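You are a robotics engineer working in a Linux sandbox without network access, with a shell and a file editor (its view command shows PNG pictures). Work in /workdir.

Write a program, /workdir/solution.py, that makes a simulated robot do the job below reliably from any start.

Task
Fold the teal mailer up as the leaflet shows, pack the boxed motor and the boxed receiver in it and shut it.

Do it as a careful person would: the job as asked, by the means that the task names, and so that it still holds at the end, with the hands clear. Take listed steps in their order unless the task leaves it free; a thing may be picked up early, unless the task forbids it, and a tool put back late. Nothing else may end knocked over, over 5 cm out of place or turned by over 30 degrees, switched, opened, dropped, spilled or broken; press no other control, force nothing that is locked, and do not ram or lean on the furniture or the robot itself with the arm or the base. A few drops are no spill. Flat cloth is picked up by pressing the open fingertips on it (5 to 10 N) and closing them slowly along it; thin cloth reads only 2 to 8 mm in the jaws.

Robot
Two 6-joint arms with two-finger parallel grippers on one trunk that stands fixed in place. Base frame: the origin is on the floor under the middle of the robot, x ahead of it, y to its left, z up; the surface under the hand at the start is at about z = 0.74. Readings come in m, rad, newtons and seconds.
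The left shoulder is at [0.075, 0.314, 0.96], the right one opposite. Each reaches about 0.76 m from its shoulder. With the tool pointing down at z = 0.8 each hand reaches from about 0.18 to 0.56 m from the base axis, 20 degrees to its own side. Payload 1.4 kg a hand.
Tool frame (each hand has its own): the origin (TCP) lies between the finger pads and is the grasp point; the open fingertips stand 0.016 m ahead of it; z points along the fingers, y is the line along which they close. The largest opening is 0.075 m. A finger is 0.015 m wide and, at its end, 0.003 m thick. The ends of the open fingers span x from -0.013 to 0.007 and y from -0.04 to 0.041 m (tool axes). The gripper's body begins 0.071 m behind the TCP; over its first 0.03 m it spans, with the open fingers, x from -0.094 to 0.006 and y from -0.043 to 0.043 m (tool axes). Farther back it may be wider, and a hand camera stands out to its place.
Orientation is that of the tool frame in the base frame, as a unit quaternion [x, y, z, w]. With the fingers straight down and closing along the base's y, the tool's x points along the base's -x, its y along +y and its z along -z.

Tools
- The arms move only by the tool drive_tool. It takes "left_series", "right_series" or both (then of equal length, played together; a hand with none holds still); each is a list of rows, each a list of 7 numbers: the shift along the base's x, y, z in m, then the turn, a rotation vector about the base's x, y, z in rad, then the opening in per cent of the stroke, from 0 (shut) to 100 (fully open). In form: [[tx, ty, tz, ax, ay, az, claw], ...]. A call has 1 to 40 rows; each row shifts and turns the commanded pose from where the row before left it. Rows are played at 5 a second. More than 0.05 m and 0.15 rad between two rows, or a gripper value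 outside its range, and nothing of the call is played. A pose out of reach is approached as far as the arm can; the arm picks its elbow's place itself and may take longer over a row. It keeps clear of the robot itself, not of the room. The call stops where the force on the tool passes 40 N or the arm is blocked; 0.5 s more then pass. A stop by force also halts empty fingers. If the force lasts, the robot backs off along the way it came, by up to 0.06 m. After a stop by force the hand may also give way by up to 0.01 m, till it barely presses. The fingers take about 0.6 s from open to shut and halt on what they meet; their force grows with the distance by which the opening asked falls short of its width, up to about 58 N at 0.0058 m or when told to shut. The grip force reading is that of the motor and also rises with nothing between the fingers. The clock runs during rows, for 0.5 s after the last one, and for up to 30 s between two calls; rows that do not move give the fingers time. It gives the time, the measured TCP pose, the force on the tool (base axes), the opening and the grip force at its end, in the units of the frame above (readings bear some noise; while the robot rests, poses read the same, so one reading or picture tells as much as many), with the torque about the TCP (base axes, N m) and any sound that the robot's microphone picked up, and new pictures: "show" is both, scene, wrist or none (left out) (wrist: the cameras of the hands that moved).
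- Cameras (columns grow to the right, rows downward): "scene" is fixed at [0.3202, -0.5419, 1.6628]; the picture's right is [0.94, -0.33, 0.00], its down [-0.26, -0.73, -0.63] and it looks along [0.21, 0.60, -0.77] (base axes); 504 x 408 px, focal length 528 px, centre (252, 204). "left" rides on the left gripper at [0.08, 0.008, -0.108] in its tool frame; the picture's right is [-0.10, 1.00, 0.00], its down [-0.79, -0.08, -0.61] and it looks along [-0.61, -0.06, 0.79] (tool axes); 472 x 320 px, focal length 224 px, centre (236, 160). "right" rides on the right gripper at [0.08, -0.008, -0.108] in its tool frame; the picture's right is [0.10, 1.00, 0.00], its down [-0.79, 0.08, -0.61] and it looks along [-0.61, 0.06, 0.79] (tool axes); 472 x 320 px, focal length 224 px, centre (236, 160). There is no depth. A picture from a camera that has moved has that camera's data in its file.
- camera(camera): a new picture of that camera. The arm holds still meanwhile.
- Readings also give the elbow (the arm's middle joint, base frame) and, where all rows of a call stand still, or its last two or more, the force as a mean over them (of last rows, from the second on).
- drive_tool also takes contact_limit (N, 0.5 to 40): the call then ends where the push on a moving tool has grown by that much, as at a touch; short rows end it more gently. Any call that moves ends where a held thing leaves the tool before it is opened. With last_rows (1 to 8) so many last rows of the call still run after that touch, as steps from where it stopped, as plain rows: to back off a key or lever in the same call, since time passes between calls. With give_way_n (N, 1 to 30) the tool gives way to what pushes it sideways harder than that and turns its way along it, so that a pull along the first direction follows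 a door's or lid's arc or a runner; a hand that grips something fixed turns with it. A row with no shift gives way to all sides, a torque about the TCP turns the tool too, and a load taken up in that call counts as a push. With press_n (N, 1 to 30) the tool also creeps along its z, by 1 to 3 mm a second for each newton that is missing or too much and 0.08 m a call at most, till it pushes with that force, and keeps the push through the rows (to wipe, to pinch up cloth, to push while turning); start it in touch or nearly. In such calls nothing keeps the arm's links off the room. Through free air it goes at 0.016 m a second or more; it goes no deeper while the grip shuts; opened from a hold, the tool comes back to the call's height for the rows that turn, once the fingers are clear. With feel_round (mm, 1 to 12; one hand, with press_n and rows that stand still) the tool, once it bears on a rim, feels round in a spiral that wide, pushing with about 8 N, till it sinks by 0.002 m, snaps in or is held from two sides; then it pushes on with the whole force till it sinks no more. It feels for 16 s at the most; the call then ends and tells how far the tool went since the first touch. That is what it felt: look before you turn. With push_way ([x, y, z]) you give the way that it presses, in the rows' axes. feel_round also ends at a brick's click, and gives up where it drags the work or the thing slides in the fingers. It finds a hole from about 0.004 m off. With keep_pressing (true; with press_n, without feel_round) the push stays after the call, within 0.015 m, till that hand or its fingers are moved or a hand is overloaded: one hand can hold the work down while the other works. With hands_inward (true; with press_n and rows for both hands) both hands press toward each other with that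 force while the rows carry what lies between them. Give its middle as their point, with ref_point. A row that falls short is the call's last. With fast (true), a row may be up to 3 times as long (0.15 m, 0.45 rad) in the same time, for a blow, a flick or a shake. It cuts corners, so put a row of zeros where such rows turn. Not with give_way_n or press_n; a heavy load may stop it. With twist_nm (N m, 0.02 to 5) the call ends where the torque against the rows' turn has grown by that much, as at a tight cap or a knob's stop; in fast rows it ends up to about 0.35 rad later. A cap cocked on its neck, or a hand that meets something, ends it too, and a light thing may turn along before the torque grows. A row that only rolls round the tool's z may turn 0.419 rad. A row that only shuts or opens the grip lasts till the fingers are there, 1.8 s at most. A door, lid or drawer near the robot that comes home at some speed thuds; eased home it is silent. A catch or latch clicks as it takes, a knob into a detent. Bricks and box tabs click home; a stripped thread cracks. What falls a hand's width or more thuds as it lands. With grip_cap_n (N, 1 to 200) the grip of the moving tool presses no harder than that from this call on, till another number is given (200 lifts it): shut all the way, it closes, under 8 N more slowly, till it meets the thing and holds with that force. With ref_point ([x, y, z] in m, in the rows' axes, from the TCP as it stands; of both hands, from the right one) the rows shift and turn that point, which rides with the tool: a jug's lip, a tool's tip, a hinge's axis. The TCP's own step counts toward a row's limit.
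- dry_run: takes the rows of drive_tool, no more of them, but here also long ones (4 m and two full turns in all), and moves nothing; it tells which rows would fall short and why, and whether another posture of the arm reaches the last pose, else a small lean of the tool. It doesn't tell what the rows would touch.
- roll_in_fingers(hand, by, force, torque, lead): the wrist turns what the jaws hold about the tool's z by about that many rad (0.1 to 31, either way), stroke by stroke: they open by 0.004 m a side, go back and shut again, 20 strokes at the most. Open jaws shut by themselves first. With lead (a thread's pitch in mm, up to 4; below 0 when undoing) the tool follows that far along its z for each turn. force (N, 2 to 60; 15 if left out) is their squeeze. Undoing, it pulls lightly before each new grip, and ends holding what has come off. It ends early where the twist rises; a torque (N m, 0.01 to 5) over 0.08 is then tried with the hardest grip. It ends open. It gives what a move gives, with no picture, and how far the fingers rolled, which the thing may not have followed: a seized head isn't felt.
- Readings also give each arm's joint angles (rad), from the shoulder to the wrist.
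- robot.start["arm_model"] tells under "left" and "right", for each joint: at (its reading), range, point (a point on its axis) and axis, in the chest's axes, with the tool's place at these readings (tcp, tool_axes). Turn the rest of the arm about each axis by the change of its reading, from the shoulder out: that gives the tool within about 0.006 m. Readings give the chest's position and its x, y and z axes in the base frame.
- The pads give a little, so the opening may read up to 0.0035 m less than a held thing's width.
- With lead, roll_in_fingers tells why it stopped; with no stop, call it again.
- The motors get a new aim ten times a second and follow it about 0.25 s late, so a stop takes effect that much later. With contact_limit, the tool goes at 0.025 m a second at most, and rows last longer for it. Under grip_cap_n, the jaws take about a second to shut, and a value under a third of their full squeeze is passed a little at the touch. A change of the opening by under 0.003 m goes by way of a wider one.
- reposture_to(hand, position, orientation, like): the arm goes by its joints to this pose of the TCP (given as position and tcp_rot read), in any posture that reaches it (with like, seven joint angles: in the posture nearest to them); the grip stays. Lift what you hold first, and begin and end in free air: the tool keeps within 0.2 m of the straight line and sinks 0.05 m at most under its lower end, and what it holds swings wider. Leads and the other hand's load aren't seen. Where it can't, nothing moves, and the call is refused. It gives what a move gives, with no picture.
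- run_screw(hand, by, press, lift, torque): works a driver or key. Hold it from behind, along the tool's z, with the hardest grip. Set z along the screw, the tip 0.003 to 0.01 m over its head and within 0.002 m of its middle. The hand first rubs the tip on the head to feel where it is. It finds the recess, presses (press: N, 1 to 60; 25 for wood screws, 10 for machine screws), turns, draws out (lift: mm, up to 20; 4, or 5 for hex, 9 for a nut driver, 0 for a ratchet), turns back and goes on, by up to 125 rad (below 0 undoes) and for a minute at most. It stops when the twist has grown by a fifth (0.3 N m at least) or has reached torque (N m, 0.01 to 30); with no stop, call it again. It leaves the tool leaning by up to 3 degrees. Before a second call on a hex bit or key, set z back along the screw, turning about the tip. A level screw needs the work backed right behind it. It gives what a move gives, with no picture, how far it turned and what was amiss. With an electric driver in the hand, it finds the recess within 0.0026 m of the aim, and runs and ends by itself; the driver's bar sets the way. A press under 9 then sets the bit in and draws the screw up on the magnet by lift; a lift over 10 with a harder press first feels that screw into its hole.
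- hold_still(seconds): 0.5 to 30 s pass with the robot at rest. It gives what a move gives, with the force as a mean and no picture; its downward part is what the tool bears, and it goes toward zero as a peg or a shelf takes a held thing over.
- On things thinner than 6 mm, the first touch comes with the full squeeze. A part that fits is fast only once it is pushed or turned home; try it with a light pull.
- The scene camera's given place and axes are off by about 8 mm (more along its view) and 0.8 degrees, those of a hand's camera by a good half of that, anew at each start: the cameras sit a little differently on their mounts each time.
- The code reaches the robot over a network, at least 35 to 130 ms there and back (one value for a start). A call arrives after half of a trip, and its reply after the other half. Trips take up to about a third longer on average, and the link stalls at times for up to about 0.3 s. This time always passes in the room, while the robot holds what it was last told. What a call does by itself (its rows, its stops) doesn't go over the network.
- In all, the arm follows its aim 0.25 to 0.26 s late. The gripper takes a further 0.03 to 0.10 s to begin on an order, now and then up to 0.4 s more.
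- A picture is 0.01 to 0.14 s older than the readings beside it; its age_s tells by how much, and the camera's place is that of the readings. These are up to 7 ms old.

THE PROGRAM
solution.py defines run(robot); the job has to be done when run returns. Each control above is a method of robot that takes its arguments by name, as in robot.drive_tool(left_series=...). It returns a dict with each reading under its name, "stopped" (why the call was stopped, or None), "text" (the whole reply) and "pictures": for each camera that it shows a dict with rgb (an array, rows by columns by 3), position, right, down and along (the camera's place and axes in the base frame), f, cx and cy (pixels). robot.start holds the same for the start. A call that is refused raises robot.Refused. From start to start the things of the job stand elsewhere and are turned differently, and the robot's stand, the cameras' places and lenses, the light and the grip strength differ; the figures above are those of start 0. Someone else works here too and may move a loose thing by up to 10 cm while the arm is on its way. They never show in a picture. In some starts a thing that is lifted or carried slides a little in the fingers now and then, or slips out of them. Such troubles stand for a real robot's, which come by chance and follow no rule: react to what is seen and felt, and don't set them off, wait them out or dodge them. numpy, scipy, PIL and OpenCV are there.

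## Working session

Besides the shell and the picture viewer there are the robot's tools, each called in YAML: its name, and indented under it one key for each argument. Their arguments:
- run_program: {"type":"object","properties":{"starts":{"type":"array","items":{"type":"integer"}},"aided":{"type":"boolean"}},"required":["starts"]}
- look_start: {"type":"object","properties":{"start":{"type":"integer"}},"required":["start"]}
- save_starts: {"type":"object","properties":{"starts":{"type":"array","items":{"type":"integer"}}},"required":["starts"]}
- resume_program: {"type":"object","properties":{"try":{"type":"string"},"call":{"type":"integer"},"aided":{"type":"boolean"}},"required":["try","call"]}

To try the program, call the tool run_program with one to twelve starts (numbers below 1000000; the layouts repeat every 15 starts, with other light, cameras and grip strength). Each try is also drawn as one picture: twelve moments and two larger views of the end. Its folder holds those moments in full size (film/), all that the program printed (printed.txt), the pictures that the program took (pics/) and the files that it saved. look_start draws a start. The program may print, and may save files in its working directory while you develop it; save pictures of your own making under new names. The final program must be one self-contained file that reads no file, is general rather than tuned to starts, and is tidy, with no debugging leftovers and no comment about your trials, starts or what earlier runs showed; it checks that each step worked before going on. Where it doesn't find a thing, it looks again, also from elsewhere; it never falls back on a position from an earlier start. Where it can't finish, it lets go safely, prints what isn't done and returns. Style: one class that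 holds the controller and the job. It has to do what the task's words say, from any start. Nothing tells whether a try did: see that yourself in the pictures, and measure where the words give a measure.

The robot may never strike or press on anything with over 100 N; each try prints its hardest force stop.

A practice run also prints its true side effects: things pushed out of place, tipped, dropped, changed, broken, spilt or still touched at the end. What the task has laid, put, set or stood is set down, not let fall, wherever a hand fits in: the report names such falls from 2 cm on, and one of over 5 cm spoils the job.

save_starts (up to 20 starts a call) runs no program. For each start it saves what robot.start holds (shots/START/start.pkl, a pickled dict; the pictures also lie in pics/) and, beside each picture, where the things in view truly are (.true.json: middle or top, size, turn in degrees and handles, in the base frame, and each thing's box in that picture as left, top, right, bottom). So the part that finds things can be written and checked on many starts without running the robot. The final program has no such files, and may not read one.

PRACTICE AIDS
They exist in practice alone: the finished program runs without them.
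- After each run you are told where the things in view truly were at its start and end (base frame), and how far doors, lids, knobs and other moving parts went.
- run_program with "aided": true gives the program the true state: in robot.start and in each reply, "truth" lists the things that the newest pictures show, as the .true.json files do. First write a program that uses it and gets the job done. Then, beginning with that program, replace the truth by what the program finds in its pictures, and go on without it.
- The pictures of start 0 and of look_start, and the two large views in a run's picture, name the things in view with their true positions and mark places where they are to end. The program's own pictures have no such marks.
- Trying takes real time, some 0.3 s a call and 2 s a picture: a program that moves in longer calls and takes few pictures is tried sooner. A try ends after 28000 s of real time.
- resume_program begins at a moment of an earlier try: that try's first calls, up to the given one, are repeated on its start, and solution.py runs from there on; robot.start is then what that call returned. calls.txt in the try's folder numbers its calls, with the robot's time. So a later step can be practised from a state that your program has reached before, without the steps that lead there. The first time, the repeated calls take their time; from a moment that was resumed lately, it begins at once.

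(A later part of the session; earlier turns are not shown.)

View /workdir/runs/113_start48/film.png

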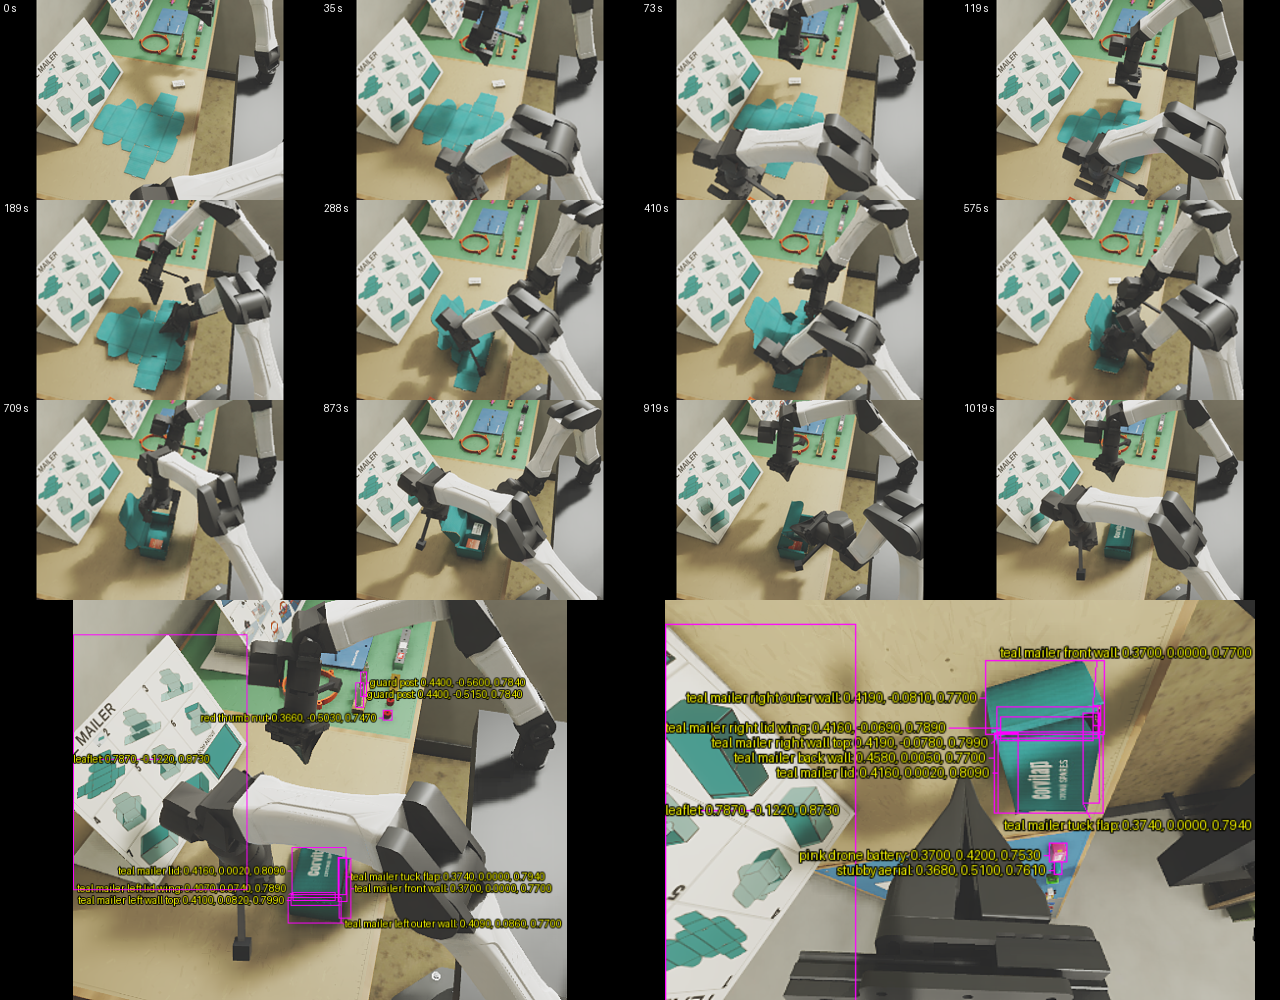

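```bash
cd /workdir/runs; dmesg 2>/dev/null | tail -5; nproc; free -m; grep -nE "TROUBLE|TRY|FAILED|stroked|BOX|END|MARK|mark" 113_start48/log.txt | cut -c1-200; echo; tail -70 113_start48/log.txt | cut -c1-230
```

```text
2
               total        used        free      shared  buff/cache   available
Mem:            3984         363        3587          13         268        3621
Swap:              0           0           0
9:28 BOX motor [0, 1, -1] 0.79 [380.7 237.6] 44 err [-9.3 -4.4] -1 z [0.74, 0.76] 
10:28 BOX receiver [0, 1, -1] 1.00 [ 392.9 -296. ] 25 err [-11.1   4. ] 2 z [0.74, 0.756] 
11:30 BOX motor [-1] 1.25 [380.4 239.9] 43 err [-9.6 -2.1] -2 z [0.74, 0.76] 
13:32 BOX motor [-1] 1.30 [379.4 239.5] 44 err [-10.6  -2.5] -1 z [0.74, 0.76] 
14:43 BOX motor [-1] 1.25 [498.5 290.7] 75 err [-8.5  0.7] -1 z [0.74, 0.76] 
15:45 BOX receiver [1] 1.25 [ 393.8 -300.4] 24 err [-10.2  -0.4] 1 z [0.74, 0.756] 
17:47 BOX receiver [1] 1.23 [ 392.8 -298.4] 24 err [-11.2   1.6] 1 z [0.74, 0.756] 
18:58 BOX receiver [1] 1.23 [ 502.5 -292. ] 15 err [-8.5 -2. ] 1 z [0.74, 0.756] 
19:58 MARK cleared t=73
24:80 TRY lay the blank square 0 margin 4.1
28:101 MARK s1 t=118
32:113 TRY lift the back wall 0 margin -9.3
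36:125 TRY lift the back wall 1 margin -9.4
38:135 TRY lift the back wall 2 margin 6.4
41:148 TRY raise the back wall 0 margin 6.3
42:148 MARK back t=216
48:163 TRY raise the front wall 0 margin 19.5
51:174 TRY stand the front wall upright 0 margin -0.2
54:185 TRY stand the front wall upright 1 margin 2.3
55:185 MARK s2 t=312
59:209 TRY fold the right ears in 0 margin 13.3
63:233 TRY fold the left ears in 0 margin 16.8
64:233 MARK s3 t=448
68:251 TRY raise the right wall 0 margin 14.2
72:269 TRY raise the left wall 0 margin 15.6
73:269 MARK s4 t=527
79:292 stroked 4 4 10 [82.7 -3.   5.9] 10.00 True [0.425, 0.009, 0.741] -90.0 front=82.2 Rfe=90.0 Rbe=89.9 Ro=90.4 Rt=82.7 Ri=97.7 Lfe=92.3 Lbe=83.4 Lo=38.3 Lt=1.3 Li=1.3
84:309 TRY lock the right wall 0 margin 30.7
85:309 MARK right t=615
90:325 stroked 4 4 10 [80.6 -4.   6.7] 10.00 True [0.425, 0.005, 0.741] -90.0 front=82.1 back=81.8 Rfe=89.3 Rbe=89.2 Ro=89.5 Rt=90.8 Ri=89.7 Lfe=89.8 Lbe=89.8 Lo=90.4 Lt=81.1 Li=99.3
95:343 TRY lock the left wall 0 margin 29.9
96:343 MARK left t=682
97:343 MARK s5 t=682
98:345 BOX motor [-1] 1.25 [495.4 290. ] 74 err [-11.6   0. ] -2 z [0.74, 0.76] 
100:347 BOX motor [-1] 1.30 [494.6 287.2] 75 err [-12.4  -2.8] -1 z [0.74, 0.76] 
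102:360 BOX motor [-1] 0.99 [414.   36.5] 1 err [-12.   -3.5] 0 z [0.743, 0.763] 
104:364 TRY put the motor in the mailer 0 margin 39.6
105:366 BOX receiver [1] 1.24 [ 499.4 -289.3] 17 err [-11.6   0.7] 3 z [0.74, 0.756] 
107:368 BOX receiver [1] 1.24 [ 499.7 -288.1] 16 err [-11.3   1.9] 2 z [0.74, 0.756] 
109:381 BOX receiver [1] 1.00 [415.3 -33.2] 91 err [-10.7   1.8] 1 z [0.743, 0.759] 
111:385 TRY put the receiver in the mailer 0 margin 36.5
112:385 MARK s6 t=746
119:414 TRY fold the right wing in 0 margin 7.0
124:434 TRY fold the left wing in 0 margin 1.8
125:434 MARK wings t=859
131:454 TRY fold the tuck flap 0 margin 6.0
135:468 TRY stand the lid upright 0 margin 13.6
136:468 MARK s7 t=935
152:493 TROUBLE shut the lid a hand is held up 
154:506 TRY shut the lid 0 margin 3.1
155:506 MARK s8 t=980
158:516 TRY square the walls 0 margin 5.3
159:516 MARK s9 t=1015
160:519 END [0.414, 0.002, 0.741] -87.0 front=91.3 back=91.0 lid=75.4 tuck=102.2 Rw=91.7 Ro=89.5 Rt=88.3 Ri=90.9 Lw=88.6 Lo=89.5 Lt=88.6

328 open [0.425, 0.005, 0.742] -89.0 front=82.1 back=81.8 Rfe=89.3 Rbe=89.3 Ro=89.5 Rt=90.9 Ri=89.6 Lfe=89.3 Lbe=89.2 Lo=89.5 Lt=81.7 Li=97.5
330 LOOK [-1] 0.87/132 [417.    6.2] -89.1 d [3.2 1. ] front=83(82) back=83 lid=-22 Rfe=90(89) Rbe=90(89) Ro=90(90) Rt=90(91) Ri=90(90) Lfe=94(89) Lbe=85(89) Lo=88(90) Lt=82~4(82) Li=97~4(98)
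333 pressed [0.425, 0.005, 0.741] -89.0 front=82.1 Rfe=89.2 Rbe=89.2 Ro=89.4 Rt=90.9 Ri=89.6 Lfe=89.2 Lbe=89.2 Lo=89.4 Lt=87.1 Li=92.1
343 LOOK [1, -1] 0.90/405 [415.8   1.8] -89.5 d [-6.2  1.8] front=82 back=83 lid=-22 Rfe=90(89) Rbe=90(89) Ro=90(89) Rt=90(90) Ri=90(89) Lfe=94(89) Lbe=85(89) Lo=91(89) Lt=87~4(89) Li=92~4(90)
343 TRY lock the left wall 0 margin 29.9
343 MARK left t=682
343 MARK s5 t=682
345 BOX motor [-1] 1.25 [495.4 290. ] 74 err [-11.6   0. ] -2 z [0.74, 0.76] 
345 pack motor {'side': -1, 'quarter': 3, 'skew': -10, 'width': 46, 'cost': np.float64(2.6658918540762033)}
347 BOX motor [-1] 1.30 [494.6 287.2] 75 err [-12.4  -2.8] -1 z [0.74, 0.76] 
352 LOOK [1] 0.95/203 [416.4   4.3] -89.5 d [0.6 2.5] front=82 back=83(82) lid=-22(-21) Rfe=90(89) Rbe=90(89) Ro=90(89) Rt=90(90) Ri=90 Lfe=90(89) Lbe=90(89) Lo=90(89) Lt=90(89) Li=90(90)
360 BOX motor [-1] 0.99 [414.   36.5] 1 err [-12.   -3.5] 0 z [0.743, 0.763] 
364 LOOK [1, -1] 0.89/418 [416.3   4.1] -89.4 d [-0.1 -0.2] front=82 back=83 lid=-22 Rfe=90(89) Rbe=90(89) Ro=90(89) Rt=90(90) Ri=90(89) Lfe=90(89) Lbe=90(89) Lo=91(89) Lt=90(89) Li=90(90)
364 TRY put the motor in the mailer 0 margin 39.6
366 BOX receiver [1] 1.24 [ 499.4 -289.3] 17 err [-11.6   0.7] 3 z [0.74, 0.756] 
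366 pack receiver {'side': 1, 'quarter': 2, 'skew': -10, 'width': 36, 'cost': np.float64(2.1909073150592513)}
368 BOX receiver [1] 1.24 [ 499.7 -288.1] 16 err [-11.3   1.9] 2 z [0.74, 0.756] 
373 LOOK [-1] 0.85/211 [417.4   0.5] -89.3 d [ 1.1 -3.6] front=82 back=83 lid=-22 tuck=-3 Rfe=90(89) Rbe=90(89) Ro=90(89) Rt=90(90) Ri=90(89) Lfe=90(89) Lbe=90(89) Lo=90(89) Lt=90(89) Li=90(90)
381 BOX receiver [1] 1.00 [415.3 -33.2] 91 err [-10.7   1.8] 1 z [0.743, 0.759] 
385 LOOK [1, -1] 0.89/414 [416.1   2.3] -89.5 d [-1.4  1.8] front=82 back=84 lid=-22 tuck=-3 Rfe=90(89) Rbe=90(89) Ro=90(89) Rt=90(90) Ri=90(89) Lfe=90(89) Lbe=90(89) Lo=91(89) Lt=90(89) Li=90(90)
385 TRY put the receiver in the mailer 0 margin 36.5
385 MARK s6 t=746
389 LOOK [1] 0.93/181 [419.3   4.2] -89.4 d [3.2 1.9] front=82(82) back=84(82) lid=-22(-21) Rfe=90(89) Rbe=90 Ro=90 Rt=90(90) Ri=90(89) Lfe=90(89) Lbe=90(89) Lo=91(89) Lt=90(89) Li=90(90)
394 wing 3 [0.433, 0.006, 0.742] -87.0 front=81.9 lid=-28.3 tuck=-1.3 Rbe=89.2 Rw=129.4 Rt=89.8 Ri=89.4 Lfe=89.2 Lbe=89.2 Lo=89.4 Lt=89.0 Li=90.3
398 LOOK [1] 0.90/142 [422.2   8.2] -87.1 d [3. 4.] front=82(82) back=83(81) lid=-20(-18) Rfe=90 Rbe=90 Rw=77(77) Ro=90 Rt=90(90) Ri=90(90) Lfe=90(89) Lbe=90(89) Lo=91(89) Lt=90(89) Li=90(90)
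403 wing 1.50 [0.433, 0.007, 0.741] -87.0 front=81.8 back=81.0 lid=-27.5 tuck=-1.3 Rbe=89.2 Rw=153.5 Rt=89.8 Lfe=89.2 Lbe=89.2 Lo=89.4 Lt=88.9 Li=90.3
407 LOOK [1] 0.86/138 [422.9   8.3] -87.4 d [0.7 0.1] front=82(82) back=83(81) lid=-23 Rfe=90 Rbe=90 Rw=93(92) Ro=90(89) Rt=90(90) Ri=90(90) Lfe=90(89) Lbe=90(89) Lo=91(89) Lt=90(89) Li=90(90)
414 LOOK [1, -1] 0.84/430 [422.6   8.1] -87.6 d [-0.3 -0.3] front=82 back=83 lid=-23 Rfe=90(89) Rbe=90(89) Rw=93(92) Ro=90(89) Rt=90(90) Ri=90(90) Lfe=90(89) Lbe=90(89) Lo=91(89) Lt=90(89) Li=90(90)
414 TRY fold the right wing in 0 margin 7.0
418 LOOK [-1] 0.86/173 [424.1   5.7] -87.6 d [ 1.4 -2.4] front=81(82) back=83(81) lid=-23 Rfe=90(89) Rbe=90(89) Rw=93(92) Ro=90(89) Rt=90(90) Ri=90(90) Lfe=90(89) Lbe=90 Lo=91(89) Lt=90(89) Li=90(90)
423 wing 3 [0.437, 0.005, 0.741] -90.0 front=81.7 lid=-30.0 tuck=-1.3 Rfe=89.2 Rbe=89.2 Ro=89.4 Rt=89.6 Lbe=89.2 Lw=146.2 Lo=89.4 Lt=88.9 Li=90.4
427 LOOK [-1] 0.89/130 [426.6   3.9] -89.6 d [ 2.5 -1.8] front=81(82) back=83(80) lid=-22 Rfe=90(89) Rbe=90(89) Rw=93(92) Ro=90(89) Rt=90(89) Ri=90 Lfe=90(89) Lbe=90 Lw=88(87) Lo=90(89) Lt=90(89) Li=90(90)
434 LOOK [1, -1] 0.87/446 [426.7   4.2] -89.6 d [0.1 0.4] front=81 back=83 lid=-22(-20) tuck=-3 Rfe=90(89) Rbe=90(89) Rw=93(92) Ro=90(89) Rt=90(89) Ri=90(90) Lfe=90(89) Lbe=90(89) Lw=88(87) Lo=91(89) Lt=90(89) Li=90(90)
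434 TRY fold the left wing in 0 margin 1.8
434 MARK wings t=859
437 LOOK [-1] 0.87/213 [426.    1.9] -89.8 d [-0.6 -2.4] front=81(82) back=82(80) lid=-21(-20) Rfe=90(89) Rbe=90(89) Rw=93(92) Ro=90(89) Rt=90(90) Ri=90(91) Lfe=90 Lbe=90 Lw=87(87) Lo=91 Lt=90(89) Li=90(90)
439   l [ 48.1 109.7 158. ] e [0.1 2.1 2.1] F [-0.9  0.8 -1.7] w17 stopped in row 11 (left hand): the held thing left the tool; the commanded pose is now the measured one
442 tuck pinched 6.50 [0.437, 0.005, 0.741] -89.0 front=81.7 back=80.5 lid=-21.5 tuck=23.2 Rfe=89.2 Rbe=89.2 Rw=91.9 Ro=89.4 Rt=89.3 Ri=91.2 Lw=87.2 Lt=88.8
445 tuck most [0.437, 0.005, 0.741] -89.0 front=81.7 back=80.5 lid=-24.4 tuck=102.1 Rfe=89.2 Rbe=89.2 Rw=91.9 Ro=89.4 Rt=89.2 Ri=91.3 Lw=87.2 Lt=88.8
454 LOOK [1, -1] 0.87/251 [425.6   5. ] -89.7 d [-0.5  3.1] front=81 back=81 lid=-20(-19) tuck=61~8(60) Rfe=90(89) Rbe=90(89) Rw=93(92) Ro=90(89) Rt=90(88) Ri=90~3(91) Lfe=90 Lbe=90(89) Lw=87(87) Lo=91(89) Lt=90(89) Li=90(91)
454 TRY fold the tuck flap 0 margin 6.0
458 tuck pinched 2.20 [0.44, 0.005, 0.742] -90.0 back=80.5 lid=-17.9 tuck=60.1 Rbe=89.2 Rw=91.8 Ro=89.4 Rt=88.4 Lbe=89.2 Lw=87.1 Lo=89.4 Lt=88.7 Li=90.6
461 lid most [0.427, 0.009, 0.741] -89.0 front=81.6 back=80.6 lid=22.0 tuck=56.6 Rw=91.8 Rt=88.4 Lfe=89.2 Lbe=89.2 Lw=87.1 Lo=89.4 Lt=88.7 Li=90.6
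468 LOOK [1, -1] 0.81/333 [416.8   8.3] -89.5 d [-8.8  3.3] front=81 back=81 lid=6(3) tuck=58(60) Rfe=90~3 Rbe=90~3(89) Rw=93(92) Ro=90(89) Rt=90~3(88) Ri=90~3(91) Lfe=90 Lbe=90(89) Lw=87(87) Lo=91(89) Lt=90(89) Li=90(91)
468 TRY stand the lid upright 0 margin 13.6
468 MARK s7 t=935
471 LOOK [1] 0.79/147 [414.7  10.4] -89.1 d [-2.1  2.2] front=81 back=80(81) lid=6(3) tuck=58(60) Rfe=90~3 Rbe=90~3(89) Rw=93(92) Ro=90 Rt=90~3 Ri=90~3(91) Lfe=90(89) Lbe=90(89) Lw=87(87) Lo=91(89) Lt=90(89) Li=90(91)
475   steer 1 [-1.9  2.2  2.2] [0. 0. 0.] [0.425, 0.007, 0.741] -89.0 front=81.6 back=80.7 lid=17.2 tuck=81.9 Rw=91.8 Rt=88.4 Ri=90.9 Lfe=89.2 Lbe=89.2 Lw=87.1 Lo=89.4 Lt=88.7
477   steer 1 [-1.8  1.3  1.2] [-1.3  1.6  1.6] [0.425, 0.007, 0.741] -89.0 back=80.7 lid=20.1 tuck=97.3 Rw=91.8 Rt=88.4 Ri=90.9 Lfe=89.2 Lbe=89.2 Lw=87.1 Lo=89.4 Lt=88.7 Li=90.6
479   steer 1 [-1.7  0.1  2.6] [-2.6  2.5  2.4] [0.425, 0.007, 0.741] -89.0 back=80.7 lid=23.0 tuck=101.0 Rw=91.8 Rt=88.4 Ri=90.9 Lfe=89.2 Lbe=89.2 Lw=87.1 Lo=89.4 Lt=88.7 Li=90.6
481   steer 1 [-2.  -5.3 -2.2] [-3.8  2.6  4.2] [0.425, 0.007, 0.741] -89.0 front=81.5 back=80.8 lid=37.8 tuck=105.1 Rw=91.8 Rt=88.4 Ri=90.9 Lbe=89.2 Lw=87.1 Lo=89.4 Lt=88.7 Li=90.6
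483   steer 1 [-1.7 -6.9 -4.4] [0. 0. 0.] [0.424, 0.007, 0.741] -89.0 front=81.5 back=80.8 lid=44.8 tuck=108.9 Rw=91.8 Rt=88.4 Ri=90.9 Lbe=89.2 Lw=87.1 Lo=89.4 Lt=88.7 Li=90.6
483   steer -1 [-0.8  3.6  4.3] [0. 0. 0.] 
485   steer 1 [ 0.5 -6.4 -5.8] [-1.2 -4.8 -3.1] [0.424, 0.007, 0.741] -89.0 front=81.5 back=80.8 lid=53.3 tuck=110.7 Rw=91.8 Rt=88.4 Ri=90.9 Lbe=89.2 Lw=87.6 Lo=89.4 Lt=88.7 Li=90.6
485   steer -1 [0.7 2.4 1.3] [-0.6  2.5  3. ] 
487   steer 1 [ 2.3 -3.9 -0.4] [-0.8 -9.3 -7.2] [0.425, 0.007, 0.741] -88.0 front=81.5 back=80.9 lid=66.8 tuck=108.3 Rw=91.7 Rt=88.4 Ri=90.9 Lbe=89.2 Lw=88.0 Lo=89.4 Lt=88.7 Li=90.6
487   steer -1 [0.2 2.6 1.7] [-0.1  4.2  4. ] 
489   steer 1 [ 0.9 -4.3 -2.2] [  0.8 -10.   -7.4] [0.425, 0.007, 0.741] -88.0 front=81.5 back=80.9 lid=73.0 tuck=104.2 Rfe=89.2 Rw=91.7 Rt=88.4 Ri=90.9 Lbe=89.2 Lw=88.2 Lt=88.6 Li=90.6
489   steer -1 [-0.1  0.5 -1.1] [0.1 6.1 5.1] 
491   steer 1 [-2.2 -5.5  2.3] [0. 0. 0.] [0.427, 0.007, 0.741] -88.0 front=81.5 back=80.9 lid=80.6 tuck=86.0 Rfe=89.2 Rw=91.7 Ro=89.4 Rt=88.4 Ri=90.9 Lbe=89.2 Lw=88.4 Lt=88.6
493   steer 1 [-10.5   6.2  16. ] [-1.6 -3.8  0. ] [0.414, 0.002, 0.741] -90.0 front=81.5 back=80.9 lid=102.2 tuck=75.8 Rfe=89.2 Rw=91.7 Ro=89.4 Rt=88.4 Ri=90.9 Lbe=89.2 Lw=88.9 Li=90.6
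493 TROUBLE shut the lid a hand is held up 
506 LOOK [1, -1] 0.86/264 [403.9   1.8] -90.2 d [-10.8  -8.6] front=91 back=80 lid=89(87) tuck=83 Rfe=90(89) Rbe=90(89) Rw=93~8(92) Ro=90(89) Rt=90(88) Ri=90(91) Lfe=90(89) Lbe=90(89) Lw=87~8(89) Lo=91(89) Lt=90(89) Li=90
506 TRY shut the lid 0 margin 3.1
506 MARK s8 t=980
510 squeezed [0.414, 0.002, 0.742] -87.0 front=91.3 back=89.9 lid=76.5 tuck=101.1 Rw=91.7 Rt=88.3 Ri=90.9 Lfe=89.3 Lbe=89.3 Lw=88.6 Lo=89.5 Lt=88.6 Li=90.6
516 LOOK [1, -1] 0.93/269 [403.6   1.3] -86.8 d [-0.2 -0.5] front=90~3(91) back=90(91) lid=78(75) tuck=104~3(102) Rfe=90 Rbe=90 Rw=93~8(92) Ro=91(90) Rt=90(88) Ri=90(91) Lfe=90 Lbe=90 Lw=87~8(89) Lo=91(90) Lt=90(89) Li=90(91)
516 TRY square the walls 0 margin 5.3
516 MARK s9 t=1015
519 END [0.414, 0.002, 0.741] -87.0 front=91.3 back=91.0 lid=75.4 tuck=102.2 Rw=91.7 Ro=89.5 Rt=88.3 Ri=90.9 Lw=88.6 Lo=89.5 Lt=88.6
```

```bash
cd /workdir/src; cat 8_lid.py 8_run.py
```

```text
    # ---- Lid ----

    def fold_wing(self, side):
        """Fold a wing nearly flat and hold it there, until it springs back no farther than square."""
        def poker(degrees, force=0, gap=0):
            self.note(side, 'wing', degrees)
            self.expect('lid', lid + force * 3 * np.cos(np.radians(degrees)), 3)
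            return self.against(side, 'wing', (109, 153), attitude(55, 85, 0, -20), force * Z, gap)

        for deeper in (3, 1.5, 5, 9):
            start, lid = self.angle(('wing', side)), self.angle('lid')
            behind = poker(start, gap=6)
            self.move({side: [self.shifted(side, behind, (50, -10, 35)), self.shifted(side, behind, (30, 0, 6))]})
            self.move({side: [behind]}, 6)
            self.move({side: [poker(degrees, 1.6, -deeper * degrees / 158) for degrees in np.linspace(start + 8, 158, 12)]}, 6)
            self.log('wing', deeper, self.peek(side, -side))  #D
            self.wait(10)
            self.move({side: [poker(135, 1), poker(112, .5), poker(92), poker(80, gap=8)]}, 10)
            self.move({side: [self.shifted(side, poker(80, gap=8), (45, -5, 30))]})
            self.note(side, 'wing', 88)
            self.look(side)
            if self.angle(('wing', side)) > 87:
                return

    def closing(self):
        """How many degrees forward of upright the lid stands."""
        return self.angle('lid') + self.angle('back') - 90

    def set_lid(self, closing, tuck):
        """Expect the lid this many degrees forward of upright, and the tuck flap at its angle."""
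        self.expect('lid', closing + 90 - self.angle('back'), 6)
        self.expect('tuck', tuck, 8)

    def tuck_grip(self, closing, tuck, down=0, opening=0, back=0):
        """A waypoint with the left hand's fingers about the tuck flap."""
        self.set_lid(closing, tuck)
        return self.pinch(LEFT, 'tuck', tuck, (48, 214), attitude(-90, 0, 90, -34), opening, back, push=-down * Z)

    def take_tuck(self):
        """Pinch the tuck flap from the left. Gives how far forward of upright it then stands."""
        def about(opening, x=48, y=214):
            return self.at(LEFT, carry(self.lie(LEFT, 'tuck'), (x, y, CARD / 2)), attitude(slope, 0, 90, -34), opening)

        slope = np.clip(self.closing() + self.angle('tuck'), 4, 60)
        self.move({LEFT: [about(50, 150, 220), about(50, 95, 225)]})
        self.move({LEFT: [about(opening) for opening in (50, 25, 25, 14, 14, 0, 0, 0)]}, 8)
        self.log('tuck pinched', self.arms[LEFT].width, self.peek(RIGHT, 0))  #D
        self.require(self.arms[LEFT].width > 1.2, 'the fingers missed the tuck flap')
        return slope

    def leave_tuck(self, closing, tuck):
        self.move({LEFT: [self.tuck_grip(closing, tuck, 0, opening) for opening in (0, 12, 30)]}, 6)
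        self.move({LEFT: [self.tuck_grip(closing, tuck, 0, 30, 50)]}, 15)

    def crease_tuck(self):
        """Crease the tuck flap by a twist of the hand that pinches it, with the lid leaning back."""
        self.slide_mailer(self.target)
        self.clamp(RIGHT, -19)
        self.look(LEFT)
        closing = self.closing()
        slope, lean = self.take_tuck(), 34 + 6 * self.tries
        self.move({LEFT: [self.tuck_grip(*step) for step in np.linspace((closing, slope - closing, 2), (-lean, lean + 68, 5), 7)]}, 6)
        self.log('tuck most', self.peek(RIGHT, 0))  #D
        self.wait(9)
        self.leave_tuck(-26, 61)
        self.release(RIGHT)
        self.inspect()

    def tilt_lid(self):
        """Bring the lid forward by its tuck flap and hold it there, so that it springs back to upright."""
        self.take_tuck()
        self.move({LEFT: [self.tuck_grip(*step) for step in [(-15, 64, 6), (3, 62, 7), (20, 48, 5)]]}, 6)
        self.log('lid most', self.peek(RIGHT, 0))  #D
        self.wait(8)
        self.move({LEFT: [self.tuck_grip(10, 53, 2)]}, 6)
        self.leave_tuck(3, 56)
        self.inspect(14)

    def close_lid(self, side):
        """Take the lid and its tuck flap between two fingertips, lead the flap into the box and press the lid
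        down. The other hand stands behind the back wall, so that the mailer cannot slide away."""
        def backstop(gap, force=0):
            return self.against(-side, 'back', (0, 86), attitude(54, 90, 0), force * Z, gap)

        def corner(closing, tuck, tilt, gap, force, forward=0, lift=0):
            self.set_lid(closing, tuck)
            axes, flap, lid = attitude(tilt, 0, 90, -33), self.lie(side, 'tuck'), self.lie(side, 'lid')
            across, normal = turn(X, tilt) @ Y, lid[:3, 2]
            front = carry(flap, (0, 222 - closing / 25, -self.ahead(axes, flap[:3, 2], 1)))
            span = ((lid[:3, 3] - front) @ normal - self.ahead(axes, normal, 1) - gap) / (across @ normal)
            return self.at(side, front + across * span / 2 + lift * Z, axes, span - 2.5, forward * normal - force * lid[:3, 1])

        def on_lid(closing, tilt, opening, down):
            self.set_lid(closing, 80)
            axes, lid = attitude(tilt, 0, 90, -33), self.lie(side, 'lid')
            behind = carry(lid, (0, 154, -self.ahead(axes, lid[:3, 2], 1)))
            return self.at(side, behind - turn(X, tilt) @ Y * (opening / 2 + 1.25), axes, opening, -down * Z)

        way_in = [self.shifted(-side, backstop(0), shift) for shift in ((130, 10, 70), (70, 35, 45), (0, 22, 0))]
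        self.move({-side: way_in})
        self.move({-side: [backstop(2)]}, 4)
        self.look(side, shift=3)
        start, tuck = self.closing(), self.angle('tuck')
        early = np.clip(start + 15, 12, 48)
        tilt = np.interp(early, (15, 34, 48), (-4, 8, 18))
        above = corner(start, tuck, tilt, 20, 0, lift=12)
        self.move({side: [self.shifted(side, above, (40, 0, 30)), above]}, 25)
        self.move({side: [corner(start, tuck, tilt, 20, .3)]}, 5)
        self.steer({side: [corner(early - 3, 78, tilt, 15, 1.3, .4), corner(early, 97, tilt, 8, 2.4, .5),
                           corner(early + 3, 97, tilt, 0, 2.7, .8), corner(max(early + 3, 36), 97, max(tilt, 10), 0, 2.7, .8)]}, 5, 14, 10)
        self.steer({side: [corner(closing, 97, tilt, 0, 2.7, .6) for closing, tilt in ((max(early + 3, 46), 17), (56, 21), (64, 24))]
                    + [corner(72, 93, 24, 0, 2.7, 1)], -side: [backstop(0, 1.3)] * 4}, 5, 14, 10)
        self.steer({side: [on_lid(75, 17, 58, 5), on_lid(78, 9, 66, 8)] + [on_lid(closing, 3, 68, 9) for closing in (83, 88, 92)]}, 4, 20, (5, 5, 0))
        self.wait(10)
        self.move({side: [self.here(side), self.here(side, 25 * Z)], -side: way_in[-1:]}, 6)
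        self.log('let go', self.peek(side))  #D
        self.move({side: [self.here(side, 90 * Z)]})
        self.move({-side: way_in[1::-1]})
        self.inspect()

    def square_up(self):
        """Squeeze the front and back walls upright; their ears stick in the side walls and keep them so."""
        def pads(front, back, force=0, gap=0):
            self.expect('front', front, 3)
            self.expect('back', back, 3)
            return {RIGHT: self.against(RIGHT, 'front', (-20, -90), attitude(50, 25, 75, -12), force * Z, gap),
                    LEFT: self.against(LEFT, 'back', (17, 94), attitude(50, 90, 0, 5), force * Z, gap)}

        def go(pace, *steps):
            self.move({side: [step[side] for step in steps] for side in HANDS}, pace)

        front, back = (min(self.angle(name), 80) for name in ('front', 'back'))
        near = pads(front, back, gap=12)
        above = {RIGHT: self.shifted(RIGHT, near[RIGHT], (30, 5, 60)), LEFT: self.shifted(LEFT, near[LEFT], (60, 5, 70))}
        go(35, above, near)
        go(3, pads(front, back, gap=4), pads(front, back, .5), pads(92, 92, 6.5))
        self.log('squeezed', self.peek(RIGHT, LEFT))  #D
        self.wait(15)
        go(3, pads(90, 90, 3), pads(90, 90), pads(90, 88, gap=18))
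        go(35, above)
        self.set_lid(90, 85)
        self.inspect()

    # ---- The job ----

    @staticmethod
    def require(condition, trouble):
        if not condition:
            raise Failed(trouble)

    def inspect(self, shift=8):
        """Look at the mailer with both hands, from other places if that does not show it."""
        for number, (place, angles) in enumerate(LID_INSPECTIONS if self.angle('tuck') > 20 else INSPECTIONS):
            self.travel({side: [self.at(side, place, attitude(*angles), origin=self.square_frame(self.state))] for side in HANDS})
            with suppress(Failed):
                if self.look(RIGHT, LEFT, *[0][:number], shift=shift * (1 + number)):
                    return
            self.loosen()
        raise Failed('the mailer is not as it should be')

    def loosen(self):
        """Allow for creases that do not stand where they were left."""
        fast = [(name, side) for name in WALL_PANELS for side in self.locked]
        for panel in PANELS[1:]:
            self.expect(panel, self.angle(panel), 8 if abs(self.angle(panel)) > 5 and panel not in fast else 2)

    def retreat(self):
        """Let go gently with both hands and draw them back."""
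        for side, arm in self.arms.items():
            opening = min(STROKE, arm.width + 14) if arm.opening < arm.width - 1.2 else arm.opening
            for shift in (0 * Z, 0 * Z, 20 * Z - 35 * arm.goal[:3, 2], max(0, TABLE + 80 - arm.goal[2, 3]) * Z):
                with suppress(Failed):
                    self.move({side: [self.here(side, shift, opening)] * 2}, 12, grip_cap_n=200)
        for side in HANDS:
            self.resume_aim(side)

    def recover(self):
        """After a mishap: get clear, see how the mailer is, and right it if it has tipped onto its back."""
        self.retreat()
        if max(map(self.angle, ('front', 'back'))) < 5:
            with suppress(Failed):
                self.find_blank()
        loose = self.angle('back') > 30 and not self.locked
        if loose:
            self.expect('back', 44, 8)
        self.loosen()
        try:
            self.inspect()
        except Failed:
            if not loose:
                raise
            self.pin(LEFT, self.angle('back'))
            self.let_go(LEFT, 110)
            self.inspect()

    def achieve(self, aim, step, margin, slack=0, tries=4):
        """Repeat a step until its margin is above 0; at the last try, above minus `slack`."""
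        for self.tries in range(tries):
            if margin() > 0:
                break
            try:
                step()
            except Failed as trouble:
                print(f'{aim}: {trouble}')
                self.log('TROUBLE', aim, trouble, getattr(MailerJob, 'unreach', '') if 'reach' in str(trouble) else '')  #D
                self.recover()
            self.log('TRY', aim, self.tries, 'margin %.1f' % margin())  #D
        self.require(margin() > -slack, aim)

    def beyond(self, degrees, *panels):
        """The margin by which some creases all stand beyond an angle."""
        return lambda: min(map(self.angle, panels)) - degrees

    def lay_out(self):
        self.find_blank()
        self.calibrate(FIRST_VIEWS)
        views = self.survey(1)
        self.find_blank(views)
        self.map_mat(views + self.survey(2))
        for name in BOXES:
            self.find_box(name, views)
        self.clear_mat()
        self.mark('cleared')  #D
        self.find_blank()
        self.achieve('lay the blank square', self.slide_blank, self.squareness, 10, 12)
        self.calibrate(CLOSE_VIEWS)

    def begin_back_wall(self):
        if self.squareness() < -15:
            self.slide_blank()
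        elif self.angle(('back ear', RIGHT)) < 8:
            self.lift_back_ear()
        else:
            self.start_back_wall()

    def raise_walls(self):
        self.achieve('lift the back wall', self.begin_back_wall, self.beyond(9, 'back'), tries=10)
        self.achieve('raise the back wall', self.raise_back_wall, self.beyond(44, 'back'), 5)
        self.mark('back')  #D
        self.achieve('raise the front wall', self.raise_front_wall, self.beyond(35, 'front'))
        self.achieve('stand the front wall upright', self.crease_front_wall, self.beyond(81, 'front'), 6, 3)

    def fold_all_ears(self):
        for side, name in HANDS.items():
            self.achieve(f'fold the {name} ears in', partial(self.fold_ears, side),
                         self.beyond(75, ('front ear', side), ('back ear', side)), 15, 3)

    def lift_strips(self):
        for side, name in HANDS.items():
            self.achieve(f'raise the {name} wall', partial(self.lift_strip, side), self.beyond(25, ('outer', side)))

    def close_wall(self, side):
        """Fold a side strip over the ears and into its slot, while the other hand holds the mailer."""
        self.slide_mailer(self.target)
        self.stand_by(side)
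        if side == RIGHT:
            self.hold_back_wall(LEFT)
            if self.angle('lid') > -10:
                self.lean_lid(side)
        else:
            self.clamp(RIGHT)
        self.clicked &= sum(self.strip(side)) > 235
        for _ in range(2):
            if self.clicked:
                break
            self.stand_by(side)
            self.look(side, shift=6)
            self.wrap_strip(side)
            self.seat_tab(side)
        if self.clicked:
            self.look(side)
            self.press_wall(side)
            self.locked.add(side)
        self.stand_by(side)
        if side == RIGHT:
            self.release(LEFT, 44.5, -10)
            self.expect('back', 79 if self.clicked else 48, 5)
        else:
            self.carry_mailer(RIGHT, self.target)
            self.release(RIGHT)
        self.inspect()

    def close_walls(self):
        self.target = PACKING_PLACE
        for side, name in HANDS.items():
            self.clicked = False
            self.achieve(f'lock the {name} wall', partial(self.close_wall, side),
                         lambda: sum(self.strip(side)) - 240 - 100 * (side not in self.locked), tries=3)
            for panel in WALL_PANELS:
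                self.note(side, panel, 90, 1)
            self.mark(name)  #D

    def pack(self):
        for name in BOXES:
            self.achieve(f'put the {name} in the mailer', partial(self.pack_box, name), partial(self.depth_in_mailer, name), tries=9)

    def crease_wing(self, side):
        self.slide_mailer(self.target)
        self.hold_front_wall(-side, self.angle('front'))
        self.look(side)
        self.fold_wing(side)
        self.stand_by(side)
        self.release(-side)
        self.inspect()

    def fold_flaps(self):
        for side, name in HANDS.items():
            self.achieve(f'fold the {name} wing in', partial(self.crease_wing, side), self.beyond(86, ('wing', side)), 6, 3)
        self.mark('wings')  #D
        self.achieve('fold the tuck flap', self.crease_tuck, self.beyond(55, 'tuck'), 15, 3)
        self.achieve('stand the lid upright', self.tilt_lid, lambda: self.closing() + 17, 8, 2)

    def tuck_in(self):
        self.slide_mailer(self.target)
        self.close_lid(RIGHT)

    def shut(self):
        self.achieve('shut the lid', self.tuck_in, lambda: self.closing() - 76, tries=3)

    def finish(self):
        self.expect('back', min(self.angle('back'), 80), 3)
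        self.achieve('square the walls', self.square_up, self.beyond(85, 'front', 'back'), 10, 3)

    def run(self, first=0):
        steps = [self.lay_out, self.raise_walls, self.fold_all_ears, self.lift_strips, self.close_walls,
                 self.pack, self.fold_flaps, self.shut, self.finish]
        for number, step in list(enumerate(steps))[first:]:
            try:
                step()
            except Failed as reason:
                print('Not done:', reason)
                self.log('FAILED', step.__name__, reason, getattr(MailerJob, 'unreach', '') if 'reach' in str(reason) else '')  #D
                self.retreat()
                break
            self.mark(f's{number + 1}')  #D
        self.log('END', self.peek(RIGHT, LEFT, 0))  #D
```

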